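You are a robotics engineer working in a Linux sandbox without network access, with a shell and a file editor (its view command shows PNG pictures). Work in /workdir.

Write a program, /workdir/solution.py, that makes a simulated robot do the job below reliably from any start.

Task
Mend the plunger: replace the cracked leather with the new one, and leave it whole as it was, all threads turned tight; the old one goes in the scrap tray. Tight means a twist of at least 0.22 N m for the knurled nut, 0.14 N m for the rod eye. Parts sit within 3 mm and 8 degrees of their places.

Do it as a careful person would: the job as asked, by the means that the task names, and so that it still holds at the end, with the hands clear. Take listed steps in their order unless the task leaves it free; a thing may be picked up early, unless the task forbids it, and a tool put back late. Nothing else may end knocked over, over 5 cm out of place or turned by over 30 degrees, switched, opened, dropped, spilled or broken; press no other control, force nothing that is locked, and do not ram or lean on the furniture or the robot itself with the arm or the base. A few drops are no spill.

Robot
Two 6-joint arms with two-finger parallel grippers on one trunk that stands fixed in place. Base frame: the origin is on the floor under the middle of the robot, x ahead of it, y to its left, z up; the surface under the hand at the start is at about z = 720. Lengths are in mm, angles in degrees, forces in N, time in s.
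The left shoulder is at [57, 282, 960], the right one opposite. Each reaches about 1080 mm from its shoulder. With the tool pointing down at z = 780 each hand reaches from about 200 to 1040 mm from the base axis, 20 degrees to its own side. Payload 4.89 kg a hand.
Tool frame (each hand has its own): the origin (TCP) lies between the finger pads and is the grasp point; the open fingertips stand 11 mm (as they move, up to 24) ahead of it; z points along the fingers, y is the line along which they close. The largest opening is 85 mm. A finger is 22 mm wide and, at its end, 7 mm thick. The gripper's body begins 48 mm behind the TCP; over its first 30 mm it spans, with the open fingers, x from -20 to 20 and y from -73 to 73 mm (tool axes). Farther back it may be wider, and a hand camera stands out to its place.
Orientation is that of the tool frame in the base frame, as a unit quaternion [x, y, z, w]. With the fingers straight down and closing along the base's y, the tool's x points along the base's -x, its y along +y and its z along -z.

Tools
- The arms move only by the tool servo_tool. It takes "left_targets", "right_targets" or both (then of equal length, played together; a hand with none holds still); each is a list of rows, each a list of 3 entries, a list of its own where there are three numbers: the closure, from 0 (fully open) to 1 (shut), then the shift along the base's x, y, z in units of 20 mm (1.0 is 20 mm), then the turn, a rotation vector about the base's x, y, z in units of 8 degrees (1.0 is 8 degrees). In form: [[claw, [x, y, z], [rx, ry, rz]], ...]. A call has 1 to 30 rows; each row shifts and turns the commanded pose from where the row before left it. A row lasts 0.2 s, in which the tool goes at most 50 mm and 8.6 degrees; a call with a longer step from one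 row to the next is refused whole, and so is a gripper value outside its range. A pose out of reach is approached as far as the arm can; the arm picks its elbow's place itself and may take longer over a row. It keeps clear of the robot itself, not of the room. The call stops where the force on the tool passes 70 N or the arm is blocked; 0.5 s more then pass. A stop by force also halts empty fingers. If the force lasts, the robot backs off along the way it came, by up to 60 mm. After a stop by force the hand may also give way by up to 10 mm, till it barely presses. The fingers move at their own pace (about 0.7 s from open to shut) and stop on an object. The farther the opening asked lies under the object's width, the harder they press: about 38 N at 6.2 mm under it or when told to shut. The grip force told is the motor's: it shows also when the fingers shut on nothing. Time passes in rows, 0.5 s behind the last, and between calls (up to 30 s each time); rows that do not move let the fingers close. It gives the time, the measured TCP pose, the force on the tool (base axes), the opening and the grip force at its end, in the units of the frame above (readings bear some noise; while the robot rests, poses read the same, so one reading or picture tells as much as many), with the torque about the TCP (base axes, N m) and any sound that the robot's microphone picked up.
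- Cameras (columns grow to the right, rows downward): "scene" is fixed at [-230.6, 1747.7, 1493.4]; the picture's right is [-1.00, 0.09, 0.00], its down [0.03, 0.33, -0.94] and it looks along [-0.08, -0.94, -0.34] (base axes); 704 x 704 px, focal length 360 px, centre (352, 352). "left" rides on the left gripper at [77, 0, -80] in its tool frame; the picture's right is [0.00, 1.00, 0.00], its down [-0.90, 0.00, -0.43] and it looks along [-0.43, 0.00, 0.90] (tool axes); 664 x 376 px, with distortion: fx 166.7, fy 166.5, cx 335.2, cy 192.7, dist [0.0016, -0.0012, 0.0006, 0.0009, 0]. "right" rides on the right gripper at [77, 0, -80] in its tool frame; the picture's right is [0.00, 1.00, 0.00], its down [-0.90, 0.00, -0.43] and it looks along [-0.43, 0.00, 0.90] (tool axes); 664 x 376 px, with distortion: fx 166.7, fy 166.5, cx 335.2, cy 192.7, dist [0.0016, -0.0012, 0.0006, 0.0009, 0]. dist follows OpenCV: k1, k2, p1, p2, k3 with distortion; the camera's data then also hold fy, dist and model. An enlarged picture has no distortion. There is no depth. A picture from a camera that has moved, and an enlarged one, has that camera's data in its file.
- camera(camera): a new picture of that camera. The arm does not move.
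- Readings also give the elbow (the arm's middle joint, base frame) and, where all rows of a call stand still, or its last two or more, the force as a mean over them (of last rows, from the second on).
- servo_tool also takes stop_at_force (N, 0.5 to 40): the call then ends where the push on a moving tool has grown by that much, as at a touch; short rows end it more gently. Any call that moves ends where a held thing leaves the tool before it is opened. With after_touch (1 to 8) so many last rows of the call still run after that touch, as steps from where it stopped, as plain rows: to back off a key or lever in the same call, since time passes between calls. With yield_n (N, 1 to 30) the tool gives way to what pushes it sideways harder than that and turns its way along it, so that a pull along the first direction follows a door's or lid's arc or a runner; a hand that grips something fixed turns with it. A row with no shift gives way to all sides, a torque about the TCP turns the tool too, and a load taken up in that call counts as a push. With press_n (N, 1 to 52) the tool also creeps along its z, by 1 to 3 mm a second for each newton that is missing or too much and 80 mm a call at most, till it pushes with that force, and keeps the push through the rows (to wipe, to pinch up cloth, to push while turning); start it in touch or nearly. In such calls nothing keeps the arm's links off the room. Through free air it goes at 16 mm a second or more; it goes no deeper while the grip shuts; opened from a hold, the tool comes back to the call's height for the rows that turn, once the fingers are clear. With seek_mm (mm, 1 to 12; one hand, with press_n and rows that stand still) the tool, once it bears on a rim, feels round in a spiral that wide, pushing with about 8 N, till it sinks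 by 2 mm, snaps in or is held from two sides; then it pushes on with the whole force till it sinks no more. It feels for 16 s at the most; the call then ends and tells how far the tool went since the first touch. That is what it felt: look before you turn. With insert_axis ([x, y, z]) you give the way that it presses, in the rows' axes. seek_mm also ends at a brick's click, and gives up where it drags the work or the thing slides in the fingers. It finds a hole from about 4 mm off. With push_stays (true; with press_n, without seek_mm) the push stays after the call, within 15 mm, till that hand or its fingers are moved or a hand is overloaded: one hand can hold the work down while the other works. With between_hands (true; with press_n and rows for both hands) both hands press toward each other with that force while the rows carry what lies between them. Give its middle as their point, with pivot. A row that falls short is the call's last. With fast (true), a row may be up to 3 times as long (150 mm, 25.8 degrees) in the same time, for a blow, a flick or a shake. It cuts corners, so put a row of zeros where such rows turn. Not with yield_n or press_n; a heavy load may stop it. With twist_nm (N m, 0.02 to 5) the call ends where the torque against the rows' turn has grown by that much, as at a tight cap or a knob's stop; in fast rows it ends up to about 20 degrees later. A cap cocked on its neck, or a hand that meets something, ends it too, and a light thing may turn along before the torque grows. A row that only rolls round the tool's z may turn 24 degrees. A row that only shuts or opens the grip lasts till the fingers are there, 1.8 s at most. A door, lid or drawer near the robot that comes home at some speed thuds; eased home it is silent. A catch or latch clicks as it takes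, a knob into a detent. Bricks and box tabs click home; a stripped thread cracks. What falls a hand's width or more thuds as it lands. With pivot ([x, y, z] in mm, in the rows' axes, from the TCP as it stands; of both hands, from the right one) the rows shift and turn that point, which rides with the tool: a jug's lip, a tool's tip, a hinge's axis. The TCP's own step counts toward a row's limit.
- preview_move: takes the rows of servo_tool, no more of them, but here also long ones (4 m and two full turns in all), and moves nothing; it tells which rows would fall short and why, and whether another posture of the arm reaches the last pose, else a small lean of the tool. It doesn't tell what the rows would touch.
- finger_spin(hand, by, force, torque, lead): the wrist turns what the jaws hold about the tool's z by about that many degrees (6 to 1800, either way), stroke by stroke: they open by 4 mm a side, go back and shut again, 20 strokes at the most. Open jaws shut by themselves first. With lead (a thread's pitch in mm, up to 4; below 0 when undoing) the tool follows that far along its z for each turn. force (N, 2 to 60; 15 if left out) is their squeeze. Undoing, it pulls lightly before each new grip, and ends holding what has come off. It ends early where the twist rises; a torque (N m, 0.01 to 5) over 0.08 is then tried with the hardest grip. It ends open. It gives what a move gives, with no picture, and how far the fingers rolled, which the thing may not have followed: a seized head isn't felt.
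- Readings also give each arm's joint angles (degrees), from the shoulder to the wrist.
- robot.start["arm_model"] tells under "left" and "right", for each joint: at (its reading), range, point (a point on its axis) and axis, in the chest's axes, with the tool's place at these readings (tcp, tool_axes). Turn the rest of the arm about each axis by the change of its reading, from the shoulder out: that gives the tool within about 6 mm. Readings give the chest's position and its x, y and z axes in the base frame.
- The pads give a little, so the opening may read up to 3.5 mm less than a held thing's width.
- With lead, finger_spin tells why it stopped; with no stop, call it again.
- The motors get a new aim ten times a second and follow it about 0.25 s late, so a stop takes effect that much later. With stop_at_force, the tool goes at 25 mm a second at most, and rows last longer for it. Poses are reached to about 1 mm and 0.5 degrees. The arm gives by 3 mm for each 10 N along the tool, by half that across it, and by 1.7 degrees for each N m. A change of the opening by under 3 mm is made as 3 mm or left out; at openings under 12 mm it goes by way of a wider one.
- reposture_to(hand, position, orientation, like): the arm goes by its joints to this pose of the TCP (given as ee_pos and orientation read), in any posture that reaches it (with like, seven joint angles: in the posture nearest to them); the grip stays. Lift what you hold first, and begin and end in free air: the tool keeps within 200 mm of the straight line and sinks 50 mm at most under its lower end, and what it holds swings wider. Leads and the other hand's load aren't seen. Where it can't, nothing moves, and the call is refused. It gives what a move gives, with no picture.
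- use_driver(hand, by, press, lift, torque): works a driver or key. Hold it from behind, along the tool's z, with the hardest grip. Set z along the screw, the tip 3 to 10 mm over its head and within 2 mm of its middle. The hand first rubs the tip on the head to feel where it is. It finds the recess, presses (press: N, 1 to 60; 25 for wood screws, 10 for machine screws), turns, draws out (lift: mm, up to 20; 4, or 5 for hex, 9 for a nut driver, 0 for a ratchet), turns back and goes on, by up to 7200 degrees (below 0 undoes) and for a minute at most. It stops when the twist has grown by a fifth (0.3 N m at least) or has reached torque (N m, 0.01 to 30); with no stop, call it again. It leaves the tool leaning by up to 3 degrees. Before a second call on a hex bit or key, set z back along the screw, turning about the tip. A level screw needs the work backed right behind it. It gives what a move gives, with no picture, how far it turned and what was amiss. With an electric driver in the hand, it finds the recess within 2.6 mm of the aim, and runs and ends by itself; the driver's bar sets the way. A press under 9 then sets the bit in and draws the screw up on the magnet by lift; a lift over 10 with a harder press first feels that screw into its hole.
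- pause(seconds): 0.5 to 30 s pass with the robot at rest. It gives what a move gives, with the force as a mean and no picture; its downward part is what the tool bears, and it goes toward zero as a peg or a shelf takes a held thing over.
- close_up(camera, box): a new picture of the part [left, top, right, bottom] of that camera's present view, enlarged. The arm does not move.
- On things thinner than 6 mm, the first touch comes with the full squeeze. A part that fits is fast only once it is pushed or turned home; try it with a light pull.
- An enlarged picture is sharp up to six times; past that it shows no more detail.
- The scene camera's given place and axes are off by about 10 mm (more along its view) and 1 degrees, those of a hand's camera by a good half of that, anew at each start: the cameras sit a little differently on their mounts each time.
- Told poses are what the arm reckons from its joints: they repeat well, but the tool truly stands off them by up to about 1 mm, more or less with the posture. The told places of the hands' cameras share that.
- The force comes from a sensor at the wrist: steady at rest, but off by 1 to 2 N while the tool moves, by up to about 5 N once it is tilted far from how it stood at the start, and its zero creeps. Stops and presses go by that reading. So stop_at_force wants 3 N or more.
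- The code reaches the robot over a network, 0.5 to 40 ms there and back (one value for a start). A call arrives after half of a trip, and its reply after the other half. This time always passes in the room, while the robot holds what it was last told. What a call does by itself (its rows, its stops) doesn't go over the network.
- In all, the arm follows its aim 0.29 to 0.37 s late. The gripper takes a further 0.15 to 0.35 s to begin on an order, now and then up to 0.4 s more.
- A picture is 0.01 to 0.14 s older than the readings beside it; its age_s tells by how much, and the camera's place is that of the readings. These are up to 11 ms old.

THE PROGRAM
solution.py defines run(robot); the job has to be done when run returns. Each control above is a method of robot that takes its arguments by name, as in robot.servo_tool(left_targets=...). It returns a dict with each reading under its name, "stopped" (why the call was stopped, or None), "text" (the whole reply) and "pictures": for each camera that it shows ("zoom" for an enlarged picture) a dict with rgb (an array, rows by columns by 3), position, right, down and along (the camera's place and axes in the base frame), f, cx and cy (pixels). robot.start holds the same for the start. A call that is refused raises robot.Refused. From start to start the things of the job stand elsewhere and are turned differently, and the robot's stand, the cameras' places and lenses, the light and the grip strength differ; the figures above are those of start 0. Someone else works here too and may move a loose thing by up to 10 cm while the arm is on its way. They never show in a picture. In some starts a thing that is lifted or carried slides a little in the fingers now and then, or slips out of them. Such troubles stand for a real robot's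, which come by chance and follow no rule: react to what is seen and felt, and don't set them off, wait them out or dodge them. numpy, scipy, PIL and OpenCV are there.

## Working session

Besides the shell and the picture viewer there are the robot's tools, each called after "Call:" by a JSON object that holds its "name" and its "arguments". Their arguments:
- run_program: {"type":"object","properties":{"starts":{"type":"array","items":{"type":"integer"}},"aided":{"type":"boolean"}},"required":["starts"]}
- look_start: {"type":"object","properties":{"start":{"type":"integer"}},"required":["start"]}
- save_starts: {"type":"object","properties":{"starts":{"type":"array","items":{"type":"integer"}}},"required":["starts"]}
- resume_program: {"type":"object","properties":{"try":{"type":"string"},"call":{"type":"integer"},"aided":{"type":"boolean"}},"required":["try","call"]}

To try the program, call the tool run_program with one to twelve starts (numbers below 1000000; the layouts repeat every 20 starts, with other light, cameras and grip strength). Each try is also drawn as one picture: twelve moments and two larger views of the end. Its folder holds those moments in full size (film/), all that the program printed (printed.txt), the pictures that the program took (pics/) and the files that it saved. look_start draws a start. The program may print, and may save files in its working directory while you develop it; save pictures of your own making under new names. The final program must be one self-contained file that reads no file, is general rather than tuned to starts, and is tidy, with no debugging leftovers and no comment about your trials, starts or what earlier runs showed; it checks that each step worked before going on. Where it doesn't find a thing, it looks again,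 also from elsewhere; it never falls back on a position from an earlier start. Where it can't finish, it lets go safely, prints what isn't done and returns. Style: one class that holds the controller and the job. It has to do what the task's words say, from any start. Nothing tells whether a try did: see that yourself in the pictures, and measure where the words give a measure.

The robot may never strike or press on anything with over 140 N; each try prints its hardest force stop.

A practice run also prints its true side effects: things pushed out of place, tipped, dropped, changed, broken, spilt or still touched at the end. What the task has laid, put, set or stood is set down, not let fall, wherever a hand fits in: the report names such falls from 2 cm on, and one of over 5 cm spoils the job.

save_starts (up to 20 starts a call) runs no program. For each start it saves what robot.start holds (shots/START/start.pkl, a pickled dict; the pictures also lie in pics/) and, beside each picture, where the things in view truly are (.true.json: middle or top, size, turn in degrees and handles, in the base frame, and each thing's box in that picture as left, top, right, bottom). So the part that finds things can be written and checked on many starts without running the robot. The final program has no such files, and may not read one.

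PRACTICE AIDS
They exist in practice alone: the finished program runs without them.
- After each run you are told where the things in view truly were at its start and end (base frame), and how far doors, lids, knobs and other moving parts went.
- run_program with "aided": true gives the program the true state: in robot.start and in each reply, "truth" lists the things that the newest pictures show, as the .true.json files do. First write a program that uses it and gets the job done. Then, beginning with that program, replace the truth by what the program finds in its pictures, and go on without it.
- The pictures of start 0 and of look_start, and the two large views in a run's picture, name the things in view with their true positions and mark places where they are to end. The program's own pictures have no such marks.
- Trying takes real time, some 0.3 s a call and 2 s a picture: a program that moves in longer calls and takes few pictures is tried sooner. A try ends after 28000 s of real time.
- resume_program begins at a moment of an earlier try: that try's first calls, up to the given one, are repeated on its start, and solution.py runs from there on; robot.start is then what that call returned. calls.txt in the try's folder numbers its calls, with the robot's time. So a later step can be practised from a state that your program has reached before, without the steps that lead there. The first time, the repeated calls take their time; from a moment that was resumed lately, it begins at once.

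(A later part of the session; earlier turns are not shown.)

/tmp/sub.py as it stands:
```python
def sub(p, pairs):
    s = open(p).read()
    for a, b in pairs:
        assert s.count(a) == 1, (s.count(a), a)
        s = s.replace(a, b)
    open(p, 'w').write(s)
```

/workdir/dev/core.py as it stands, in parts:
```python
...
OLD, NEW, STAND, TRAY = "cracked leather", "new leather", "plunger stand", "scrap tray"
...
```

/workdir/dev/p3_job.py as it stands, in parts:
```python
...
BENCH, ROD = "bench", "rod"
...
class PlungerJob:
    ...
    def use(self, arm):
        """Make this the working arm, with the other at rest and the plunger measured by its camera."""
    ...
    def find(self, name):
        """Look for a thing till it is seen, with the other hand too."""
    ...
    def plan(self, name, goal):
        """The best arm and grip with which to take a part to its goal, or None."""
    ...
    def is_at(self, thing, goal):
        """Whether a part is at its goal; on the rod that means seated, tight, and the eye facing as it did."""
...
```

```bash
cd /workdir; sed -n 700,920p dev/p3_job.py
```

```text
    def tighten(self):
        """Turn on in small steps, reading the twist at rest; tell whether the thread is well past tight.

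        It ends at the thread's stop, or 30 degrees after it got tight, as the fingers may slide at the stop.
        """
        needed, twists, past_tight = self.hold.kind.twist, [0.0, 0.0], 0
        while self.room(-1) > 2 and len(twists) < 50:
            self.roll(-3 if twists[-1] < needed and not past_tight else -1.5, still=2)
            twists.append(self.load()[5])
            steady = np.median(twists[-3:])
            past_tight += past_tight > 0 or steady > 1.3 * needed
            if past_tight > 20 or twists[-1] > 2.4 * needed and steady > needed:
                print(f"The {self.hold.name} has taken a twist of {max(twists):.2f} N m.")
                return True
            if not past_tight and len(twists) > 6 and max(twists[-4:]) < 0.4 * needed:
                break
        return False

    # ------------------------------------------------------------ taking and putting

    def hover_height(self, thing):
        """The height of the TCP from which the hand comes down on a thing."""
        return max(surface(thing)[:, 2].max(), self.clear_height(thing.place) - 10) + 45

    def take(self, name, plan):
        """Grip a part, free it from its thread and lift it clear."""
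        self.use(plan.arm)
        thing = self.things[name]
        pose, width = self.grasp(thing, plan.bearing, plan.tilt)
        level = self.hover_height(thing)
        self.arm.claw = float(1 - (width + JAW_PLAY) / 85)
        self.travel(np.r_[pose[:2], level, pose[3:]])
        was = middle(thing)
        if self.around_rod(thing):
            self.check_stand()
        else:
            thing = self.best_guess(self.resting(name, was, [thing.axes]), 10, [thing.view])
        if thing is None or apart(middle(thing), was) > 15:
            raise InterruptedError(f"the {name} is not where it was seen")
        self.adopt(thing)
        pose, width = self.grasp(thing, plan.bearing, plan.tilt)
        self.glide(np.r_[pose[:2], level - 8, pose[3:]], exact=True)
        if self.sink(self.pose()[2] - pose[2]):
            raise InterruptedError(f"the fingers met something beside the {name}")
        self.grip(thing, width)
        if self.around_rod(thing) and thing.kind.pitch:
            self.unscrew()
        self.lift()

    def lift(self):
        """Raise the held part clear of whatever it may touch; one under the plunger's rim is first drawn out."""
        thing = self.things[self.hold.name]
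        outward = (middle(thing) - self.things[STAND].place) * [1, 1, 0]
        under = KINDS[OLD].size + thing.kind.size - np.linalg.norm(outward)
        if under > 0 and middle(thing)[2] < self.bench + KINDS[OLD].seat:
            self.send(np.c_[[3 * UP, under * unit(outward)], np.zeros((2, 3))], stop_at_force=12)
        hemmed_in = self.has_neighbour(thing.name, middle(thing))
        self.rise(self.clear_height(thing.place) - lowest(thing) if hemmed_in else 12)

    def put(self, goal, tilt):
        """Carry the held part to its goal, lower it till it rests, screw it down if need be and let go."""
        name = self.hold.name
        spot = self.destination(name, goal)
        crowded, pose = self.best_release(self.arm, self.hold, tilt, goal, spot, self.pose()[3])
        if crowded >= BLOCKED:
            raise InterruptedError(f"there is no room to set the {name} down")
        above = np.array([0, 0, self.clear_height(spot) + 15 - spot[2], 0, 0])
        self.travel(pose + above)
        if goal == ROD:
            self.check_stand()
        elif goal == TRAY:
            self.check_tray()
        spot = spot if goal == BENCH else self.destination(name, goal)
        pose = self.releases(self.hold, tilt, spot, [pose[3]])[0]
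        if apart(pose, self.pose()) > 15:
            self.travel(pose + above)
        self.glide(pose + above - [0, 0, 4, 0, 0], exact=True)
        self.lower(spot, goal == ROD)
        if goal == ROD and KINDS[name].pitch:
            self.screw_down()
        self.release()

    def lower(self, spot, on_rod):
        """Lower the held part till it rests at a spot's height."""
        thing = self.things[self.hold.name]
        tip = self.bench + KINDS[STAND].height - 3 if on_rod else np.inf
        for _ in range(8):
            if not self.sink(lowest(thing) - spot[2], 12, tight_at=lowest(thing) - tip):
                continue
            if lowest(thing) < spot[2] + 12:
                return
            if not on_rod:
                self.taken = np.vstack([self.taken, spot])
                break
            if not self.ease_past(4 if lowest(thing) > tip - 3 else 3):
                self.arm.rod = None
                break
        raise InterruptedError(f"the {thing.name} does not go down to its place")

    def ease_past(self, widest):
        """Where the held part catches on the rod, bear on it and stir in growing circles; tell whether it got by."""
        caught = self.pose()
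        self.send([[0, 0, -3, 0, 0, 0], np.zeros(6)])
        for radius in range(1, widest + 1):
            circle = [radius * turn(UP, bearing)[:, 0] for bearing in range(0, 361, 30)]
            shifts = np.diff([np.zeros(3), *circle, np.zeros(3)], axis=0)
            if self.send(np.c_[shifts, 0 * shifts], stop_at_force=12):
                self.send([[*(caught - self.pose())[:2], 0, 0, 0, 0]])
                return True
            if self.pose()[2] < caught[2] - 1.5:
                return True
        return False

    def release(self):
        """Open the fingers and draw the hand up clear."""
        thing = self.things[self.hold.name]
        self.open_to(self.hold.width + JAW_PLAY)
        self.rise(self.hover_height(thing) - self.pose()[2])

    def let_go(self):
        """After trouble: set down what is still held, and bring the open hand up clear."""
        if not self.hold:
            self.open_to(max(self.read("opening"), 42))
            return self.rise(self.clear_height(self.pose()) + 45 - self.pose()[2])
        thing = self.things[self.hold.name]
        if thing.kind.pitch and self.around_rod(thing) and not self.comes_free():
            return self.release()
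        try:
            self.lift()
            self.put(BENCH, self.pose()[4])
        finally:
            if self.hold:
                self.sink(lowest(thing) - self.bench, 10)
                self.release()

    def is_at(self, thing, goal):
        """Whether a part is at its goal; on the rod that means seated, tight, and the eye facing as it did."""
        if goal == ROD:
            seated = self.around_rod(thing) and thing.place[2] < self.bench + thing.kind.seat + 1
            askew = thing.name == EYE and abs(off_multiple(heading(thing.axes[:, 0]) - self.ring_heading, 180)) > 6
            return seated and not askew and (thing.name in self.tight or not thing.kind.pitch)
        if goal == TRAY:
            return self.lies_on(TRAY, middle(thing)) and lowest(thing) < self.bench + 10
        return slant(thing.axes) < 12 and apart(thing.place, self.things[STAND].place) > 100

    def persist(self, step, *arguments):
        """Repeat a step till it tells that its aim is reached."""
        for arm in self.arms:
            arm.troubles = []
        for _ in range(16):
            try:
                if step(*arguments):
                    return
            except (InterruptedError, self.robot.Refused) as trouble:
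                print(f"Trying again: {trouble}.")
                self.arm.troubles.append(self.pose())
                try:
                    self.let_go()
                except (InterruptedError, self.robot.Refused) as trouble:
                    print(f"Then {trouble}.")
        raise RuntimeError("it has been tried too often")

    def bring(self, name, goal):
        """Look where a part is; tell whether that is its goal, and if not, move it there or toward it."""
        self.use(self.arm)
        if goal == TRAY:
            self.find(TRAY)
        self.find(name)
        thing = self.things[name]
        if self.is_at(thing, goal):
            return True
        if name == EYE and self.ring_heading is None:
            self.ring_heading = heading(thing.axes[:, 0])
        for _ in chain([None], self.viewpoints(name)):
            self.overview()
            for aim in (goal, BENCH) if slant(thing.axes) < 12 or goal == TRAY else (BENCH,):
                plan = self.plan(name, aim)
                if plan:
                    self.take(name, plan)
                    self.put(aim, plan.end)
                    return False
        raise RuntimeError(f"no hand can get at the {name}")

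    # ------------------------------------------------------------ the whole

    def survey(self):
        """Rest one arm, and find the plunger, the tray and the new leather."""
        self.arm = self.arms[1]
        self.travel(REST[self.arm.side])
        self.find(STAND)
        stand = self.things[STAND]
        for name in (OLD, *ABOVE_LEATHER):
            self.things[name] = body(name, stand.place + UP * KINDS[name].seat, stand.axes)
        self.calibrate()
        self.look_at(stand.place, 68, 440, 0)
        self.find(TRAY)
        self.find(NEW)
        return True

    def mend(self):
        steps = [(name, BENCH) for name in reversed(ABOVE_LEATHER)] + [(OLD, TRAY)]
        steps += [(name, ROD) for name in (NEW, *ABOVE_LEATHER)] + [(OLD, TRAY)]
        try:
            self.persist(self.survey)
            while steps:
                self.persist(self.bring, *steps[0])
                steps.pop(0)
            print("The plunger is mended, and the old leather lies in the scrap tray.")
        except RuntimeError as reason:
            print(f"Giving up: {reason}. Not done:", "; ".join(f"{name} to the {goal}" for name, goal in steps))
        try:
            self.travel(REST[self.arm.side])
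        except (InterruptedError, self.robot.Refused) as trouble:
            print(f"The hand stays where it is: {trouble}.")


def run(robot):
    PlungerJob(robot).mend()
```

```bash
cd /workdir; cat dev/p2_vision.py; cat dev/build.py; cat dev/drops.py; cat /tmp/sub.py
```

```text
# ---------------------------------------------------------------- pictures

SLIDING = np.diag([8.0, 8, 0, 0, 0, 0.2])
UPRIGHT = np.diag([20.0, 20, 10, 0, 0, 0.1])
ON_ROD = np.diag([0.4, 0.4, 6, 0.003, 0.003, 0.2])
LOOSE = np.diag([8.0, 8, 4, 0.15, 0.15, 0.2])
MOUNT_PLAY = (6, 6, 6, 0.012, 0.012, 0.012)


def make_view(picture, mount):
    """A picture without distortion; mount is the camera's shift and turn from where it is told to be."""
    lens = np.diag([picture["f"], picture.get("fy", picture["f"]), 1.0])
    lens[:2, 2] = picture["cx"], picture["cy"]
    rgb = picture["rgb"].astype(np.float32)
    if picture.get("dist") is not None:
        distortion = np.array(picture["dist"], float)
        maps = cv2.initUndistortRectifyMap(lens, distortion, None, lens, rgb.shape[1::-1], cv2.CV_32F)
        rgb = cv2.remap(rgb, *maps, cv2.INTER_LINEAR, borderMode=cv2.BORDER_REPLICATE)
    log = cv2.GaussianBlur(np.log(rgb + 12), (0, 0), 0.8)
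    axes = np.column_stack([picture["right"], picture["down"], picture["along"]])
    return SimpleNamespace(
        log=log, tone=np.dstack([log.mean(2), log[..., 0] - log[..., 1], log[..., 1] - log[..., 2]]),
        hidden=np.zeros(rgb.shape[:2], np.uint8), shape=rgb.shape[:2], lens=lens, mount=mount,
        told_axes=Rotation.from_matrix(axes).as_matrix(), told_eye=np.array(picture["position"], float))


def camera_pose(view):
    return (view.told_eye + view.told_axes @ view.mount[:3],
            view.told_axes @ Rotation.from_rotvec(view.mount[3:]).as_matrix())


def project(view, points):
    eye, axes = camera_pose(view)
    seen = (points - eye) @ axes @ view.lens.T
    return np.clip(np.where(seen[..., 2:] > 1, seen[..., :2] / np.maximum(seen[..., 2:], 1), -1e4), -1e4, 1e4)


def pixels_per_mm(view, place):
    eye, axes = camera_pose(view)
    return view.lens[0, 0] / max((place - eye) @ axes[:, 2], 20)


def sample(image, pixels):
    """The image's values at a table of pixels."""
    pixels = pixels.astype(np.float32)
    return cv2.remap(image, pixels[..., 0], pixels[..., 1], cv2.INTER_LINEAR, borderMode=cv2.BORDER_REPLICATE)


def hide(view, points):
    """Mark what lies behind the hull of these points."""
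    cv2.fillConvexPoly(view.hidden, cv2.convexHull(project(view, points).astype(np.int32)), 1)


def shown(view, pixels):
    """Which pixels lie in the picture and not behind the hand."""
    inner = np.clip(pixels, 3, np.array(view.shape[::-1]) - 5)
    return np.all(inner == pixels, axis=-1) & (view.hidden[inner[..., 1].astype(int), inner[..., 0].astype(int)] == 0)


def seen_from_above(view, points):
    eye = camera_pose(view)[0]
    return eye[2] - points[..., 2] > 0.6 * apart(points, eye) + 40


def in_sight(view, points, things):
    free = shown(view, project(view, points))
    rays = unit(camera_pose(view)[0] - points)
    for thing in things:
        way = middle(thing) - points
        near = free & (np.linalg.norm(np.cross(way, rays), axis=1) < thing.kind.size)
        steps = points[near, None] + rays[near, None] * np.geomspace(0.8, 130, 36)[:, None]
        steps = (steps - thing.place) @ thing.axes
        free[near] = ~np.any([piece.contains(steps) for piece in thing.kind.pieces], axis=(0, 2))
    return free


def visible_edges(view, group, others):
    """Points on the rims and outlines of some bodies that the view shows, and the edges' directions."""
    eye, points, tangents = camera_pose(view)[0], [], []
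    for thing in group:
        for piece in thing.kind.pieces:
            rim, along = piece.edges((eye - thing.place) @ thing.axes)
            points.append(rim @ thing.axes.T + thing.place)
            tangents.append(along @ thing.axes.T)
    points, tangents = np.vstack(points), np.vstack(tangents)
    free = in_sight(view, points, [*group, *others])
    return points[free], tangents[free]


def best_shift(view, scale, pixels, normals, reach):
    """The shift in pixels, of up to reach mm, at which an outline lies best on the picture's edges."""
    shrink = min(1.0, 1.0 / scale)
    small = cv2.resize(view.log, None, fx=shrink, fy=shrink, interpolation=cv2.INTER_AREA)
    small = cv2.GaussianBlur(small, (0, 0), 0.7)
    gx, gy = (cv2.Sobel(small, cv2.CV_32F, *way, scale=1 / 8) for way in ((1, 0), (0, 1)))
    strength = (gx * gx + gy * gy).sum(2) + 0.07 ** 2
    field = np.dstack([(gx * gx - gy * gy).sum(2), 2 * (gx * gy).sum(2)]) / strength[..., None]
    span = np.arange(-np.ceil(reach * scale * shrink), np.ceil(reach * scale * shrink) + 1)
    shifts = grid(span, span).reshape(-1, 2)
    met = sample(field, (pixels + 0.5) * shrink - 0.5 + shifts[:, None])
    doubled = np.c_[normals[:, 0] ** 2 - normals[:, 1] ** 2, 2 * normals[:, 0] * normals[:, 1]]
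    return shifts[np.argmax((met * doubled).sum((1, 2)))] / shrink


def nearest_edges(view, pixels, normals, reach):
    """For each point, how far along its normal the likeliest edge lies, and how clear it is."""
    steps = np.linspace(-1.5 * reach - 2, 1.5 * reach + 2, 41)
    pitch = steps[1] - steps[0]
    line = pixels[:, None] + normals[:, None] * steps[:, None]
    aside = normals[:, None, ::-1] * [1.5, -1.5]
    profile = sum(sample(view.log, line + k * aside) for k in (-1, 0, 1)) / 3
    rise = np.linalg.norm(profile[:, 2:] - profile[:, :-2], axis=2) / (2 * pitch)
    left, mid, right = rise[:, :-2], rise[:, 1:-1], rise[:, 2:]
    offset = steps[2:-2] + pitch * 0.5 * (left - right) / np.minimum(left - 2 * mid + right, -1e-9)
    clear = np.where((mid > left) & (mid >= right), mid ** 2 / (mid ** 2 + 0.04 ** 2), 0)
    best = np.argmax(np.sqrt(clear * mid) * np.exp(-0.5 * (steps[2:-2] / reach) ** 2), axis=1)
    rows = np.arange(len(best))
    clear = clear[rows, best]
    return np.where(clear > 0, offset[rows, best], 0), clear


def fit(views, group, freedom, reach, others=(), mount_play=np.zeros(6)):
    """Move some bodies as one till their edges lie on those of the pictures; give the share that do.

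    The share is never more than that in the last picture.
    freedom: columns of (shift, turn) that they may make, each as long as is likely.
    mount_play: the same for the camera on its mount, which is then corrected in place.
    """
    basis = np.zeros((12, freedom.shape[1] + 6))
    basis[:6, :-6], basis[6:, -6:] = freedom, np.diag(mount_play)
    moved, lead = np.zeros(basis.shape[1]), group[0]
    for step, radius in enumerate((2.0, 2.0, 1.5, 1.0, 0.7, 0.5, 0.4, 0.4)):
        if step in (0, 1, 4):
            outlines = [visible_edges(view, group, others) for view in views]
            inward = np.linalg.inv(lead.axes).T
            outlines = [((points - lead.place) @ inward, along @ inward) for points, along in outlines]
        rows, misses, weights, hits = [], [], [], []
        for view, (points, along) in zip(views, outlines):
            if len(points) < 30:
                continue
            points, scale = points @ lead.axes.T + lead.place, pixels_per_mm(view, middle(lead))
            pixels = project(view, points)
            normals = unit(project(view, points + 0.1 * along @ lead.axes.T) - pixels)[:, ::-1] * [1, -1]
            shift = best_shift(view, scale, pixels, normals, reach) if step == 0 else np.zeros(2)
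            offset, clear = nearest_edges(view, pixels + shift, normals, max(radius * scale, 1.2))
            eye, axes = camera_pose(view)
            seen = (points - eye) @ axes
            slope = np.c_[normals, -(normals * seen[:, :2]).sum(1) / seen[:, 2]] * view.lens[0, 0] / seen[:, 2:]
            pull = slope @ axes.T
            rows.append(np.c_[pull, np.cross(points - lead.place, pull), -slope, np.cross(slope, seen)] / scale)
            misses.append((offset + normals @ shift) / scale)
            weights.append(clear)
            hits.append(clear * np.exp(-0.5 * (offset / max(0.4 * scale, 1.0)) ** 2))
        if not rows:
            return 0.0
        rows, misses, clear = np.vstack(rows) @ basis, np.concatenate(misses), np.concatenate(weights)
        weights = clear
        for _ in range(5):
            change = np.linalg.solve(rows.T @ (rows * weights[:, None]) + np.eye(len(moved)),
                                     rows.T @ (misses * weights) - moved)
            weights = clear / (1 + ((misses - rows @ change) / (0.5 * radius)) ** 2)
        moved += change
        change = basis @ change
        move_rigidly(group, change[:3], Rotation.from_rotvec(change[3:6]).as_matrix())
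        views[0].mount += change[6:]
    return float(min(np.concatenate(hits).mean(), hits[-1].mean()))


def likeness(tones, name):
    """How well these tones, less the bench's, suit a thing: from 0 to 1."""
    return np.exp(-0.5 * (((tones - KINDS[name].colour) / KINDS[name].spread) ** 2).sum(-1))


def colour_match(view, thing, others, wood):
    """How well the picture's colour suits a thing, be it in shade or glare; 0 if others would hide most of it."""
    facing = surface(thing)[in_sight(view, surface(thing), [thing])]
    points = facing[in_sight(view, facing, others)]
    if len(points) < max(20, 0.45 * len(facing)):
        return 0.0
    pixels = project(view, points)
    pixels += 0.1 * (pixels.mean(0) - pixels)
    tone = np.median(sample(view.tone, pixels[None])[0], axis=0) - wood
    tone[0] = (tone[0] + thing.kind.colour[0]) / 2
    return float(likeness(tone, thing.name))


def wood_tone(view, bench):
    """The tone of the bench top in a picture from above."""
    pixels = project(view, bench)
    tones = sample(view.tone, pixels)[shown(view, pixels) & (np.abs(bench[..., 1]) < 400)]
    warm = (np.abs(tones[:, 1] - 0.33) < 0.2) & (np.abs(tones[:, 2] - 0.5) < 0.24)
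    return np.median(tones[warm] if warm.sum() > 50 else view.tone.reshape(-1, 3), axis=0)


def bare_wood(view, wood):
    """1 well inside the patches of wood in a picture, else 0. Paper in the shade has its hue, but is darker."""
    tone = cv2.blur(view.tone, (5, 5)) - wood
    like = np.all(np.abs(tone - [0, 0, 0.02]) < [0.8, 0.14, 0.19], axis=2) & (tone @ [1, 3, 1.5] > -0.42)
    return cv2.erode(like.astype(np.uint8), np.ones((9, 9), np.uint8))


def coloured_spots(view, name, wood, plane, odds, others):
    """Yield the likeliest places of a thing in a level grid of points, by a patch of its colour and size.

    odds: how likely each point is beforehand. others: known things, whose colour counts for little.
    """
    pitch, pixels = plane[1, 0, 0] - plane[0, 0, 0], project(view, plane)
    tones = sample(view.tone, pixels) - wood
    unlike_wood = 1 - np.exp(-0.5 * ((tones / [1.0, 0.06, 0.09]) ** 2).sum(-1))
    like = likeness(tones, name) * unlike_wood * shown(view, pixels)
    known = SimpleNamespace(**{**vars(view), "hidden": view.hidden.copy()})
    for thing in others:
        for piece in thing.kind.pieces:
            hide(known, 1.08 * piece.skin @ thing.axes.T + thing.place)
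    like *= np.where(shown(known, pixels), 1, 0.2)
    radius = min(KINDS[name].size, 60) / pitch
    score = (cv2.GaussianBlur(like, (0, 0), 0.6 * radius) - cv2.GaussianBlur(like, (0, 0), 1.8 * radius)) * odds
    while score.max() > 0.005:
        spot = plane.reshape(-1, 3)[score.argmax()]
        score[apart(plane, spot) < 2 * radius * pitch] = 0
        yield spot
import sys
src = ''.join(open(f'/workdir/dev/{f}.py').read() for f in ('p1_geometry', 'p2_vision', 'p3_job'))
open('/workdir/dev/core.py', 'w').write(src)
for extra in sys.argv[1:]:
    src += '\n\n' + open(f'/workdir/dev/{extra}.py').read()
open('/workdir/solution.py', 'w').write(src)
compile(src, 'solution.py', 'exec')
print(len(src.splitlines()), 'lines')
class Drops(Askew):
    """Practice only: the fingers are opened in mid-carry now and then, to exercise the recovery."""
    left = 3; rng = None
    def glide(self, goal, exact=False, retreat=True):
        if self.rng is None:
            self.rng = np.random.default_rng(int(self.robot.start["pictures"]["left"]["rgb"].astype(int).sum())); self.done = self.rng.random() < 0.6
        start = self.pose()
        if self.hold and self.left and apart(start, goal) > 60 and self.rng.random() < 0.24:
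            self.left -= 1
            super().glide(start + (goal - start) * self.rng.uniform(0.1, 1))
            log("DROP", self.hold.name, _f(middle(self.things[self.hold.name])))
            self.arm.claw = float(np.clip(1 - (self.hold.width + 12) / 85, 0, 1)); self.send([np.zeros(6)])
        return super().glide(goal, exact, retreat)
def run(robot):
    job = Drops(robot)
    try: job.mend()
    except Exception: _tb.print_exc(file=_sys.stdout)
    log("END")
def sub(p, pairs):
    s = open(p).read()
    for a, b in pairs:
        assert s.count(a) == 1, (s.count(a), a)
        s = s.replace(a, b)
    open(p, 'w').write(s)
```

```bash
cd /workdir; for f in dev/p1_geometry dev/p2_vision dev/p3_job; do cp $f.py $f.py.bak8; done
python3 - <<'E'
import sys; sys.path.insert(0,'/tmp')
from sub import sub
sub('/workdir/dev/p3_job.py', [
('''        """Look where a part is; tell whether that is its goal, and if not, move it there or toward it."""
        self.use(self.arm)
        if goal == TRAY:
            self.find(TRAY)
        self.find(name)
        thing = self.things[name]
        if self.is_at(thing, goal):
            return True
''','''        """Look where a part is; tell whether that is its goal, and if not, move it there or toward it.

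        One that has fallen into its last place is taken up and set down properly, if a hand fits in.
        """
        fell = self.things[name].lost and goal != BENCH
        self.use(self.arm)
        if goal == TRAY:
            self.find(TRAY)
        self.find(name)
        thing = self.things[name]
        if self.is_at(thing, goal) and not (fell and self.plan(name, goal)):
            return True
''')])
E
python3 dev/build.py; cat dev/hooks.py dev/askew.py dev/bases.py; sed -n 1,200p dev/mock.py
```

```text
1448 lines
import sys as _sys, time as _time, traceback as _tb
from PIL import Image as _Image
_fit = fit
_LOG = open("log.txt", "w", buffering=1)
_JOB = None
def _f(v, n=1): return np.round(np.array(v, float), n).tolist()
def log(*a): print("%6.1f" % (_JOB.state.get("t", 0) if _JOB else 0), *a, file=_LOG)
def _overlay(view, group, others, name):
    im = np.clip(np.exp(view.log) - 12, 0, 255).astype(np.uint8)
    try:
        for x, y in project(view, visible_edges(view, group, others)[0]).round().astype(int): im[y, x] = (0, 255, 255)
    except Exception: pass
    im[view.hidden > 0] //= 2
    _Image.fromarray(im).save(name, quality=85)
def fit(views, group, freedom, reach, others=(), mount_play=np.zeros(6)):
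    was = group[0].place.copy()
    r = _fit(views, group, freedom, reach, others, mount_play)
    who = _sys._getframe(1).f_code.co_name
    if who != "match":
        log("  fit", who, group[0].name, round(r, 2), "moved", _f(group[0].place - was), _JOB.err(group[0]), _f(views[0].mount, 4) if who == "calibrate" else "")
        for k, v in enumerate(views): _JOB.n += 1; _overlay(v, group, others, "ov_%03d_%s_%s.jpg" % (_JOB.n, who, group[0].name.split()[-1]))
    return r
class Dev(PlungerJob):
    n = 0; truth = {}; last = None
    def __init__(self, robot):
        global _JOB
        self.state = robot.start; _JOB = self
        super().__init__(robot)
        for name in ("camera", "close_up"):
            def wrap(call):
                def f(**kw):
                    r = call(**kw); self.keep(r); return r
                return f
            try: setattr(robot, name, wrap(getattr(robot, name)))
            except Exception as e: log("no wrap", e)
    def keep(self, r):
        for t in r.get("truth") or []:
            old, where = self.truth.get(t["name"]), lambda t: np.array(t.get("centre") or t.get("top") or [0, 0, 0])
            if old and t["name"] in (*KINDS, "scrap tin") and t["name"] != self.last and np.linalg.norm(where(t) - where(old)) > 4:
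                log("TRUTH MOVED", t["name"], _f(where(old)), "->", _f(where(t)), "tilt", t.get("tilt"))
            if old and t["name"] in (NUT, STAND) and t["name"] != self.last and t["name"] != (self.hold and self.hold.name) and abs(off_multiple(t.get("yaw", 0) - old.get("yaw", 0), 360)) > 1.5:
                log("TRUTH TURNED", t["name"], old.get("yaw"), "->", t.get("yaw"))
            self.truth[t["name"]] = t
        self.last = self.hold and self.hold.name
    def err(self, thing):
        t = self.truth.get(thing.name)
        if not t or "centre" not in t: return "at %s" % _f(thing.place)
        return "err %s slant %.1f/%s" % (_f(middle(thing) - t["centre"]), slant(thing.axes), t.get("tilt"))
    def send(self, steps, **options):
        who = [_sys._getframe(k).f_code.co_name for k in (2, 1)]; held = self.hold and self.hold.name
        try: return super().send(steps, **options)
        finally:
            self.keep(self.state); s = self.state
            log("    %s>%s" % tuple(who), self.arm.side[0], len(steps), _f(np.sum(steps, 0)), "->", _f(self.pose()), "F", _f(self.load()[:3]), "M", _f(self.load()[3:], 2),
                "op", s[self.arm.side + "_opening"], s[self.arm.side + "_finger_force"], *(["H", self.err(self.things[held]), "yaw", self.truth.get(held, {}).get("yaw")] if held else []), (s["stopped"] or "")[:90], *[v for k, v in s.items() if "sound" in k and v])
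    def match(self, views, guess, reach):
        r = super().match(views, guess, reach)
        others = [t for n, t in self.things.items() if n != guess.name]
        self.tried.append((r, guess, views[-1], others, colour_match(views[-1], guess, others, self.arm.wood)))
        return r
    def best_guess(self, guesses, reach, earlier=()):
        self.tried = []; t0 = _time.process_time()
        r = super().best_guess(guesses, reach, earlier)
        if self.tried:
            s, g, v, o, c = max(self.tried, key=lambda x: x[0]); self.n += 1
            log("  guess", g.name, "#%d" % self.n, "n", len(self.tried), "score", _f(sorted([x[0] for x in self.tried])[::-1][:3], 2), "colour %.2f" % c, self.err(g), "OK" if r else "REJECTED", "cpu %.1f" % (_time.process_time() - t0))
            _overlay(v, [g], o, "ov_%03d_guess_%s.jpg" % (self.n, g.name.split()[-1]))
        else: log("  guess", guesses[0].name, "not in view")
        return r
    def plan(self, name, goal):
        t0 = _time.process_time(); p = super().plan(name, goal)
        log("PLAN", name, goal, p and (p.arm.side, _f([p.cost, p.bearing, p.tilt, p.end], 2)), "cpu %.1f" % (_time.process_time() - t0))
        return p
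    def let_go(self):
        log("TROUBLE", _sys.exc_info()[1], [(n, t.get("centre"), t.get("tilt")) for n, t in self.truth.items() if n in str(_sys.exc_info()[1])]); return super().let_go()
    def release(self):
        thing = self.things[self.hold.name]; super().release(); log("RELEASED", thing.name, self.err(thing))
def run(robot):
    job = Dev(robot)
    try: job.mend()
    except Exception: _tb.print_exc(file=_sys.stdout)
    log("END")
class Askew(Dev):
    done = False
    def put(self, goal, tilt):
        if goal == ROD and self.hold.name == EYE and not self.done:
            self.done = True; self.ring_heading -= 14
            try: return super().put(goal, tilt)
            finally: self.ring_heading += 14
        return super().put(goal, tilt)
    def is_at(self, thing, goal):
        r = super().is_at(thing, goal)
        if thing.name == EYE: log("IS_AT", goal, r, "heading", round(heading(thing.axes[:, 0]), 1), self.ring_heading, self.truth.get(EYE, {}).get("yaw"))
        return r
    def destination(self, name, goal):
        r = super().destination(name, goal); log("DEST", name, goal, _f(r)); return r
def run(robot):
    job = Askew(robot)
    try: job.mend()
    except Exception: _tb.print_exc(file=_sys.stdout)
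    log("END")
class Bases(Drops):
    """Practice only: low parts are left on the stand's base, close to the rod, to exercise the recovery."""
    pick = None
    def put(self, goal, tilt):
        if self.pick is None:
            self.pick = np.random.default_rng(int(self.robot.start["pictures"]["right"]["rgb"].astype(int).sum())); self.more = 2; self.had = set(); self.left = 2
        name = self.hold.name
        if self.more and self.hold.kind.height < 21 and (name, goal) not in self.had and self.pick.random() < 0.35:
            self.had.add((name, goal)); stand = self.things[STAND]
            for _ in range(8):
                out = turn(UP, self.pick.uniform(0, 360))[:, 0]; r = self.hold.kind.size
                spot = stand.place + (r + 38) * out + UP * 28
                cost, pose = self.best_release(self.arm, self.hold, tilt, BENCH, spot, self.pose()[3])
                if cost < 2:
                    self.more -= 1; keep, self.left = self.left, 0
                    self.travel(pose + [0, 0, 140, 0, 0]); self.glide(pose); self.left = keep
                    self.send([[*(-4.5 * out), 0, 0, 0]] * 4, stop_at_force=4)
                    log("DROP ON BASE", name, _f(middle(self.things[name])))
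                    self.arm.claw = float(np.clip(1 - (self.hold.width + 14) / 85, 0, 1)); self.send([np.zeros(6)])
        self.had.add((name, goal))
        return super().put(goal, tilt)
def run(robot):
    job = Bases(robot)
    try: job.mend()
    except Exception: _tb.print_exc(file=_sys.stdout)
    log("END")
"""Crude offline stand-in for the robot: only for finding logic errors."""
import os, pickle, json, sys, re, types, numpy as np, cv2
from scipy.spatial.transform import Rotation as Rot
src = open('/workdir/dev/core.py').read()
src = src.replace("return SimpleNamespace(edges=edges, contains=contains,", "return SimpleNamespace(mesh=('l', outline, axes, origin), edges=edges, contains=contains,")
src = src.replace("return SimpleNamespace(edges=lambda eye:", "return SimpleNamespace(mesh=('b', outline, half, 0), edges=lambda eye:")
src = src.replace("    wrist = tcp +", "    postures.joints = arm.at + change\n    wrist = tcp +")
C = types.ModuleType('core'); exec(compile(src, 'core.py', 'exec'), C.__dict__)
UP = C.UP; WOOD = np.array([4.86, .31, .45])
def rgb_of(t):
    m, a, b = t; g = m + (b - a) / 3
    return np.exp([g + a, g, g - b]) - 12
def quads(piece):
    k, o, a, org = piece.mesh; Q = []
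    for p, q in zip(o, np.roll(o, -1, 0)):
        n = int(np.linalg.norm(q - p) / 6) + 1
        for u, v in zip(np.linspace(p, q, n + 1), np.linspace(p, q, n + 1)[1:]):
            if k == 'l':
                t = np.linspace(0, 2 * np.pi, 33); ring = lambda w: np.c_[w[0] * np.cos(t), w[0] * np.sin(t), np.full(33, w[1])] @ a.T + org
                A, B = ring(u), ring(v); Q += list(np.stack([A[:-1], A[1:], B[1:], B[:-1]], 1))
            elif q is not o[0] and not np.allclose(q, o[0]):
                c = np.array([[1, 1], [-1, 1], [-1, -1], [1, -1], [1, 1]]); ring = lambda w: np.c_[c * (a - w[0]), np.full(5, w[1])]
                A, B = ring(u), ring(v); Q += list(np.stack([A[:-1], A[1:], B[1:], B[:-1]], 1))
    if k == 'b': Q.append(np.c_[np.array([[1, 1], [-1, 1], [-1, -1], [1, -1]]) * (a - o[-1, 0]), np.full(4, o[-1, 1])])
    return np.array(Q)
MESH = {n: [quads(p) for p in k.pieces] for n, k in C.KINDS.items()}
class Refused(Exception): pass
class Fake:
    Refused = Refused
    def __init__(s, start, seed=0, slip=0., move=0.):
        s.rng = np.random.default_rng(seed); s.slip, s.mv = slip, move
        d = pickle.load(open(f'/workdir/shots/{start}/start.pkl', 'rb')); T = {}
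        for c in ('left', 'right', 'scene'):
            for t in json.load(open(f'/workdir/shots/{start}/pics/000_{c}.true.json'))['things']: T[t['name']] = t
        S = np.r_[T['cracked leather']['centre'][:2], 720.]; yaw = T['cracked leather']['yaw']; s.S = S
        s.th = {C.STAND: C.body(C.STAND, S, C.turn(UP, yaw + 90))}
        for n in (C.OLD, *C.ABOVE_LEATHER): s.th[n] = C.body(n, S + UP * C.KINDS[n].seat, C.turn(UP, yaw + 90))
        s.th[C.NEW] = C.body(C.NEW, np.r_[T['new leather']['centre'][:2], 730.]); s.board = s.th[C.NEW].place.copy()
        s.th[C.TRAY] = C.body(C.TRAY, np.r_[T['scrap tin']['top'][:2], 720.], C.turn(UP, T['scrap tin']['yaw']))
        sg = -np.sign(yaw); s.leaf = S + sg * np.array([250, -310, 0]); s.sg = sg
        s.thread = {C.EYE: 0., C.NUT: 0.}
        s.arms = {h: C.make_arm(h, d) for h in ('left', 'right')}
        s.p = {h: np.array(d[h + '_ee_pos']) for h in s.arms}; s.R = {h: Rot.from_quat(d[h + '_orientation']).as_matrix() for h in s.arms}
        s.az = {h: 0. for h in s.arms}; s.op = {h: 85. for h in s.arms}; s.held = {h: None for h in s.arms}
        s.F = {h: np.zeros(6) for h in s.arms}; s.t = 0; s.calls = 0; s.pics = 0; s.wind = 0; s.events = []
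        s.mount = {h: np.r_[s.rng.normal(0, 3.5, 3), s.rng.normal(0, .008, 3)] for h in s.arms}
        s.start = dict(d, **s.reply()); s.start['pictures'] = {h: s.camera(h)['pictures'][h] for h in s.arms}
    def pose(s, h): R = s.R[h]; return np.r_[s.p[h], s.az[h], np.degrees(np.arctan2(R[2, 0], -R[2, 2]))]
    def reply(s, stopped=None):
        r = dict(stopped=stopped, text='', t=round(s.t, 1))
        for h in s.arms:
            spare, _ = C.postures(s.arms[h], s.pose(h)[None]); q = C.postures.joints[0]
            if spare[0] < -0.5: s.note('OUT OF REACH', h, s.pose(h).round(), q.round())
            r.update({h + '_ee_pos': s.p[h].round(1).tolist(), h + '_orientation': Rot.from_matrix(s.R[h]).as_quat().round(4).tolist(), h + '_opening': s.op[h],
                      h + '_ft_force': s.F[h][:3].tolist(), h + '_moment': s.F[h][3:].tolist(), h + '_joint angles': np.insert(q, 2, 0).tolist(), h + '_finger_force': 20 * bool(s.held[h])})
        return r
    def note(s, *a): s.events.append(a); print('   [mock %.0f]' % s.t, *a)
    def floor(s, t):
        if C.apart(t.place, s.S) < 4 and C.slant(t.axes) < 8 and t.place[2] > 760:
            if t.name in s.thread: return t.place[2]
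            return 720 + t.kind.seat + 6 * t.kind.pitch
        m = C.middle(t)
        if t.name == C.NUT and C.apart(m, s.S) < 4 and C.slant(t.axes) > 172 and t.place[2] > 760: return 720 + t.kind.seat
        if C.apart(m, s.S) < 22: return 874
        on = lambda n: np.all(np.abs((m - s.th[n].place) @ s.th[n].axes)[:2] < C.KINDS[n].skin.max(0)[:2])
        return 720 + max(24 * on(C.STAND), 4 * on(C.TRAY), 10 * (C.apart(m, s.board) < 55))
    def drop(s, t, slip):
        fall = C.lowest(t) - s.floor(t)
        if fall > 3 and not slip: s.note('FALL', t.name, round(fall, 1))
        if C.apart(t.place, s.S) < 4 and C.lowest(t) > 760 and abs(C.off_multiple(C.slant(t.axes), 180)) < 8: t.place[2] -= fall; return
        axes, spot = t.axes, C.middle(t); fallen = [f for f in t.kind.fallen if not C.leans(f[0])]
        if slip and fall > 60 and s.rng.random() < float(os.environ.get('LEAN', 0)):
            B = s.th[C.STAND]
            for _ in range(20):
                k = s.rng.integers(4); out = C.turn(UP, 90 * k) @ B.axes[:, 0]; side = np.cross(UP, out); lean = s.rng.uniform(22, 62)
                if t.name not in C.PLAIN_RINGS and s.rng.random() < .5: lean += 180
                axes = C.turn(UP, C.heading(out) + s.rng.normal(0, 8)) @ C.turn(C.LEFT, lean) @ C.turn(UP, 90 * s.rng.integers(2))
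                n = C.laid(t.name, axes, B.place + 120 * out + s.rng.uniform(-55, 55) * side)
                while not B.kind.pieces[0].contains((C.surface(n) - out - B.place) @ B.axes).any() and C.apart(n.place, B.place) > 40: n.place -= out
                if all(o is t or o is B or o.place[2] > 760 or C.apart(C.middle(n), C.middle(o)) > o.kind.size + t.kind.size for o in s.th.values()): break
            t.place, t.axes = n.place, n.axes; s.note('SLIP', t.name, 'to', C.middle(t).round(), 'slant', round(C.slant(t.axes)), 'LEANING'); return
        if t.name == C.EYE and C.slant(axes) > 60:
            flat = abs(axes[2, 0]) > .7; axes = C.turn(UP, C.heading(axes[:, 2]) + 90 * (not flat)) @ fallen[1 - flat][0]
        if slip and fall <= 60 and 12 < abs(C.off_multiple(C.slant(axes), 90)): axes = np.eye(3)
        if fall > 60:
            axes = C.turn(UP, s.rng.uniform(0, 360)) @ [np.eye(3), *[f for f, _ in fallen] * 2][s.rng.integers(1 + 2 * len(fallen))]
            for k in range(100):
                spot = C.middle(t) + s.rng.normal(0, 20 + k, 3); e = np.abs(spot - s.S)[:2] - [55, 65]
                if (e.max() > t.kind.size or (e.max() < -8 and C.apart(spot, s.S) > 20 + t.kind.size)) and all(o is t or o.name == C.STAND or o.place[2] > 760 or C.apart(spot, C.middle(o)) > o.kind.size + t.kind.size for o in s.th.values()): break
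        if t.name == C.NUT and fall > 60 and s.rng.random() < .5: axes = axes @ C.turn(C.AHEAD, 180)
        if t.name in (C.FOLLOWER, C.DISC, C.WEIGHT) and C.slant(axes) > 100: axes = axes @ C.turn(C.AHEAD, 180)
        n = C.laid(t.name, axes, np.r_[spot[:2], 720]); t.place, t.axes = n.place, n.axes; t.place[2] += s.floor(t) - 720
        if slip: s.note('SLIP', t.name, 'to', C.middle(t).round(), 'slant', round(C.slant(t.axes)))
    def servo_tool(s, left_targets=None, right_targets=None, stop_at_force=None, twist_nm=None, pivot=None, **kw):
        h = 'left' if left_targets else 'right'; rows = left_targets or right_targets; s.calls += 1; s.t += .5
        assert 1 <= len(rows) <= 30; json.dumps([rows, pivot]); m0 = s.F[h][5]
        for claw, d, w in rows:
            d, w = np.array(d) * 20, np.array(w) * 8; s.t += max(.2, np.linalg.norm(d) / 25 if stop_at_force else 0)
            pure = np.linalg.norm(np.cross(w, s.R[h][:, 2])) < .4 and np.linalg.norm(d) < 1
            if np.linalg.norm(d) > 50 or np.linalg.norm(w) > (24 if pure else 8.6): raise Refused('row too long %s %s' % (d, w))
            want = 85 * (1 - claw); H = s.held[h]
            if abs(want - s.op[h]) > 3 and not (H and want < s.op[h]) and not np.any(d) and not np.any(w): s.t += .9
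            if H and want > s.op[h]:
                s.held[h] = None; s.F[h][:] = 0; s.wind = 0; t = H[0]; H = None
                if t.name not in s.thread: s.drop(t, False)
            if not H:
                if want < s.op[h] - 1:
                    for t in s.th.values():
                        L = (C.surface(t) - s.p[h]) @ s.R[h]; tip = C.fingertip(12 if t.name == C.EYE else min(np.ptp(t.kind.skin[:, 0]), 60))
                        L = L[(np.abs(L[:, 0]) < 11) & (L[:, 2] < tip - 1) & (L[:, 2] > tip - 38) & (np.abs(L[:, 1]) < s.op[h] / 2)]
                        if t.kind.seat and len(L) > 8 and np.ptp(L[:, 1]) > want:
                            if t.name == C.EYE and C.slant(t.axes) < 10:
                                a = C.off_multiple(C.heading(s.R[h][:, 1]) - C.heading(t.axes[:, 0]), 180); t.axes = C.turn(UP, a) @ t.axes
                                if t.name in s.thread: s.thread[t.name] += a
                                want = 12.
                            else: want = round(float(np.ptp(L[:, 1])), 1)
                            if t.name not in s.thread: t.place = t.place - s.R[h][:, 1] * ((C.middle(t) - s.p[h]) @ s.R[h][:, 1])
                            H = s.held[h] = [t, (t.place - s.p[h]) @ s.R[h], s.R[h].T @ t.axes]; break
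                s.op[h] = want
            Q = C.turn(w, 1); old = s.p[h].copy()
            if pivot is not None: pv = np.array(pivot); d = d + pv - Q @ pv; pivot = Q @ pv
            s.p[h] = s.p[h] + d; s.R[h] = Q @ s.R[h]; s.az[h] += C.off_multiple(C.heading(s.R[h][:, 1]) - 90 - s.az[h], 360)
            if H:
                t = H[0]; goal = s.p[h] + s.R[h] @ H[1]; k = t.kind
                if t.name not in s.thread and k.pitch and C.slant(t.axes) < 20 and C.apart(goal, s.S) < 3.5 and goal[2] < 720 + k.seat + 6 * k.pitch + .01 and goal[2] > 790 and w[2] < -1: s.thread[t.name] = 2160.
                if t.name in s.thread:
                    a = s.thread[t.name] + w[2] - s.wind; s.wind = max(-a, 0); s.thread[t.name] = a = max(a, 0)
                    t.place = s.S + UP * (k.seat + a / 360 * k.pitch); t.axes = s.R[h] @ H[2]
                    s.F[h][2] = 2.3 * (t.place[2] - goal[2]); s.F[h][5] = (max(1 - a / 20, 0) * k.twist / .6 + .2 * s.wind + .02) if w[2] <= 0 else 0
                    if a > 2160: del s.thread[t.name]
                    if twist_nm and w[2] < 0 and s.F[h][5] - m0 > twist_nm: return s.reply('torque grew')
                    continue
                t.place, t.axes = goal, s.R[h] @ H[2]; pen = s.floor(t) - C.lowest(t); s.F[h][2] = 2.3 * max(pen, 0) - .8
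                if pen > 0:
                    if stop_at_force and d[2] < 0: s.p[h][2] += pen; t.place[2] += pen; s.F[h][2] = 0; return s.reply('force')
                    if pen > 4: s.note('RAM', t.name, pen, t.place.round())
                    t.place[2] += pen
                elif pen < -15 and s.rng.random() < s.slip * np.linalg.norm(d) / 300:
                    s.held[h] = None; s.op[h] = 0; s.drop(t, True); return s.reply('the held thing left the tool')
            elif s.mv and s.rng.random() < s.mv * np.linalg.norm(d) / 1000:
                loose = [t for t in s.th.values() if t.name != C.STAND and t.place[2] < 740 and t.name != C.OLD and (t.name != C.TRAY or s.th[C.OLD].place[2] > 760)]
                if loose:
                    t = min(loose, key=lambda t: C.apart(t.place, s.p[h]))
                    for _ in range(30):
                        q = t.place + np.r_[s.rng.uniform(-70, 70, 2), 0]
                        if np.linalg.norm(q - s.p[h]) > 100 and q[0] > 400 and all(o is t or o.place[2] > 760 or C.apart(q, o.place) > min(o.kind.size, 90) + t.kind.size + 10 for o in s.th.values()) and not np.all(np.abs(q - s.leaf)[:2] < np.array([100, 210]) + t.kind.size):
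                            t.place = q
                            if t.name != C.TRAY: t.place[2] += s.floor(t) - C.lowest(t)
                            s.note('MOVED', t.name, q.round()); break
            for t in s.th.values():
                if H and t is H[0] or np.linalg.norm(C.middle(t) - s.p[h]) > 260: continue
                L = (C.surface(t) - s.p[h]) @ s.R[h]; L[:, 1] = np.abs(L[:, 1])
                g = [C.box_gaps(L, lo, hi) for lo, hi, _ in C.hand_boxes(s.op[h], s.op[h])]
                if min(g) < (-1.5 if H and H[0].name == C.NUT else -.3):
                    if stop_at_force and d[2] < 0: s.p[h] = old; s.note('touch', t.name, int(np.argmin(g))); return s.reply('force')
                    s.note('HIT', t.name, np.round(g, 1), s.pose(h).round())
        return s.reply()
    def render(s, h, f, cx, cy):
        a = s.arms[h]; E0, A0 = s.p[h] + s.R[h] @ a.camera_place, s.R[h] @ a.camera_axes
        E, A = E0 + A0 @ s.mount[h][:3], A0 @ Rot.from_rotvec(s.mount[h][3:]).as_matrix(); s.pics += 1
        im = np.zeros((376 * 2, 664 * 2, 3), np.uint8); im[:] = (130, 60, 45)
        def draw(Q, col, sort=True):
            N = C.unit(np.cross(Q[:, 2] - Q[:, 0], Q[:, 3] - Q[:, 1])); P = (Q - E) @ A; sh = .8 + .3 * (N @ [.3, .3, .9])
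            ok = (P[..., 2].min(1) > 5) & ((((Q[:, 0] - E) * N).sum(1) < 0) | (not sort))
            U = ((P[..., :2] / np.maximum(P[..., 2:], 1) * f + [cx, cy] + .5) * 2 - .5) * 16; ok &= np.abs(U).max((1, 2)) < 3e6
            col = np.broadcast_to(col, (len(Q), 3))
            for i in (np.argsort(-np.linalg.norm(P.mean(1), axis=1)) if sort else range(len(Q))):
                if ok[i]: cv2.fillConvexPoly(im, U[i].astype(np.int32), np.clip(col[i] * (sh[i] if sort else 1), 0, 255).tolist(), 8, 4)
        def flat(x0, x1, y0, y1, z, n=1):
            X, Y = np.linspace(x0, x1, n + 1), np.linspace(y0, y1, n + 1)
            return np.array([[[X[i], Y[j], z], [X[i + 1], Y[j], z], [X[i + 1], Y[j + 1], z], [X[i], Y[j + 1], z]] for i in range(n) for j in range(n)])
        draw(flat(330, 1060, s.S[1] - 580, s.S[1] + 580, 720, 20), rgb_of(WOOD), False)
        draw(flat(s.board[0] - 50, s.board[0] + 50, s.board[1] - 50, s.board[1] + 50, 730), rgb_of(WOOD + [.12, 0, 0]), False)
        L = flat(s.leaf[0] - 96, s.leaf[0] + 96, s.leaf[1] - 210, s.leaf[1] + 210, 721, 8); draw(L, (225, 215, 200), False)
        L[..., 2] = 853 + s.sg * (L[..., 0] - s.leaf[0]) * 265 / 193; draw(L, (235, 225, 205), False)
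        Qs, cs = [], []
        for t in s.th.values():
            for i, Q in enumerate(MESH[t.name]):
                col = rgb_of(WOOD + (C.KINDS[C.FOLLOWER].colour if t.name == C.STAND and i == 2 else t.kind.colour)); Q = Q @ t.axes.T + t.place
                if t.kind.pieces[i].mesh[0] == 'b': draw(Q[-1:], col * 1.07, False); draw(Q[:-1], col)
                else: Qs.append(Q); cs.append(np.tile(col, (len(Q), 1)))
        draw(np.concatenate(Qs), np.concatenate(cs))
        for lo, hi, _ in C.hand_boxes(s.op[h], s.op[h])[:3]:
            for sd in (-1, 1):
                P = (C.box_corners(lo, hi) * [1, sd, 1] @ s.R[h].T + s.p[h] - E) @ A
                cv2.fillConvexPoly(im, cv2.convexHull(((P[:, :2] / P[:, 2:] * f + [cx, cy]) * 2).astype(np.int32)), (25, 25, 28))
        im = np.clip(cv2.resize(im, (664, 376), interpolation=cv2.INTER_AREA) + s.rng.normal(0, 1, (376, 664, 3)), 0, 255).astype(np.uint8)
        return dict(rgb=im, position=E0, right=A0[:, 0], down=A0[:, 1], along=A0[:, 2], f=f, cx=cx, cy=cy)
    def camera(s, camera):
        K = s.arms[camera].lens; return dict(pictures={camera: s.render(camera, K[0, 0], K[0, 2], K[1, 2])})
    def close_up(s, camera, box):
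        K = s.arms[camera].lens; l, t, r, b = box; assert r > l and b > t; k = min(6, 664 / (r - l), 376 / (b - t))
        return dict(pictures=dict(zoom=s.render(camera, K[0, 0] * k, 332 + (K[0, 2] - (l + r) / 2) * k, 188 + (K[1, 2] - (t + b) / 2) * k)))
    def verdict(s):
        ok = all(C.apart(s.th[n].place, s.S) < 3 and abs(s.th[n].place[2] - 720 - C.KINDS[n].seat) < 2 and C.slant(s.th[n].axes) < 8 for n in (C.NEW, *C.ABOVE_LEATHER))
        ok &= all(s.thread.get(n, 99) < 3 for n in (C.EYE, C.NUT)) and C.lowest(s.th[C.OLD]) < 726 and bool(np.all(np.abs((C.middle(s.th[C.OLD]) - s.th[C.TRAY].place) @ s.th[C.TRAY].axes)[:2] < [70, 60]))
        return 'ok' if ok else 'FAILED', 't', round(s.t), 'calls', s.calls, 'pics', s.pics, 'ring', round(C.heading(s.th[C.EYE].axes[:, 0]))
if __name__ == '__main__':
    import time, os
    a = sys.argv[1:]; slip = float(os.environ.get('SLIP', 0)); mv = float(os.environ.get('MOVE', 0))
```

```bash
cd /workdir; ls runs/032_start9723; cat dev/lg.sh; grep -n "DROP\|Trying\|Giving\|mended" runs/032_start9723/printed.txt | cut -c1-200
```

```text
calls.txt
film
film.png
log.txt
ov_001_guess_stand.jpg
ov_002_guess_stand.jpg
ov_003_guess_stand.jpg
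ov_004_guess_stand.jpg
ov_005_calibrate_stand.jpg
ov_006_calibrate_stand.jpg
ov_007_calibrate_stand.jpg
ov_008_calibrate_stand.jpg
ov_009_calibrate_stand.jpg
ov_010_calibrate_stand.jpg
ov_011_calibrate_stand.jpg
ov_012_calibrate_stand.jpg
ov_013_calibrate_stand.jpg
ov_014_calibrate_stand.jpg
ov_015_calibrate_stand.jpg
ov_016_calibrate_stand.jpg
ov_017_calibrate_stand.jpg
ov_018_calibrate_stand.jpg
ov_019_calibrate_stand.jpg
ov_020_calibrate_stand.jpg
ov_021_calibrate_stand.jpg
ov_022_calibrate_stand.jpg
ov_023_calibrate_stand.jpg
ov_024_calibrate_stand.jpg
ov_025_guess_tray.jpg
ov_026_guess_leather.jpg
ov_027_guess_leather.jpg
ov_028_guess_leather.jpg
ov_029_guess_leather.jpg
ov_030_guess_leather.jpg
ov_031_guess_stand.jpg
ov_032_guess_eye.jpg
ov_033_guess_stand.jpg
ov_034_guess_eye.jpg
ov_035_guess_stand.jpg
ov_036_guess_weight.jpg
ov_037_guess_stand.jpg
ov_038_guess_weight.jpg
ov_039_guess_weight.jpg
ov_040_guess_weight.jpg
ov_041_guess_stand.jpg
ov_042_guess_disc.jpg
ov_043_guess_stand.jpg
ov_044_guess_disc.jpg
ov_045_guess_disc.jpg
ov_046_guess_disc.jpg
ov_047_guess_disc.jpg
ov_048_guess_stand.jpg
ov_049_guess_nut.jpg
ov_050_guess_stand.jpg
ov_051_guess_nut.jpg
ov_052_guess_stand.jpg
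ov_053_guess_ring.jpg
ov_054_guess_stand.jpg
ov_055_guess_ring.jpg
ov_056_guess_tray.jpg
ov_057_guess_stand.jpg
ov_058_guess_leather.jpg
ov_059_guess_stand.jpg
ov_060_guess_tray.jpg
ov_061_guess_leather.jpg
ov_062_guess_leather.jpg
ov_063_guess_leather.jpg
ov_064_guess_leather.jpg
ov_065_guess_leather.jpg
ov_066_guess_leather.jpg
ov_067_guess_leather.jpg
ov_068_guess_stand.jpg
ov_069_guess_stand.jpg
ov_070_guess_leather.jpg
ov_071_guess_ring.jpg
ov_072_guess_ring.jpg
ov_073_guess_stand.jpg
ov_074_guess_stand.jpg
ov_075_guess_ring.jpg
ov_076_guess_nut.jpg
ov_077_guess_nut.jpg
ov_078_guess_stand.jpg
ov_079_guess_stand.jpg
ov_080_guess_nut.jpg
ov_081_guess_disc.jpg
ov_082_guess_disc.jpg
ov_083_guess_stand.jpg
ov_084_guess_stand.jpg
ov_085_guess_disc.jpg
ov_086_guess_weight.jpg
ov_087_guess_weight.jpg
ov_088_guess_stand.jpg
ov_089_guess_stand.jpg
ov_090_guess_weight.jpg
ov_091_guess_eye.jpg
ov_092_guess_eye.jpg
ov_093_guess_stand.jpg
ov_094_guess_stand.jpg
ov_095_guess_eye.jpg
ov_096_guess_stand.jpg
ov_097_guess_stand.jpg
ov_098_guess_stand.jpg
ov_099_guess_eye.jpg
ov_100_guess_tray.jpg
ov_101_guess_leather.jpg
ov_102_guess_leather.jpg
pics
printed.txt
solution.py
#!/bin/bash
# lg.sh dir from to : summary lines of a log
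awk -v a=${2:-0} -v b=${3:-99999} '$1>=a && $1<=b && $0 !~ /^ *[0-9.]+     /' $1/log.txt | cut -c1-${W:-190}
1:Trying again: the valve weight slipped out of the fingers.
2:Trying again: the valve disc slipped out of the fingers.
3:Trying again: the valve disc slipped out of the fingers.
4:Trying again: the cracked leather slipped out of the fingers.
8:The plunger is mended, and the old leather lies in the scrap tray.
```

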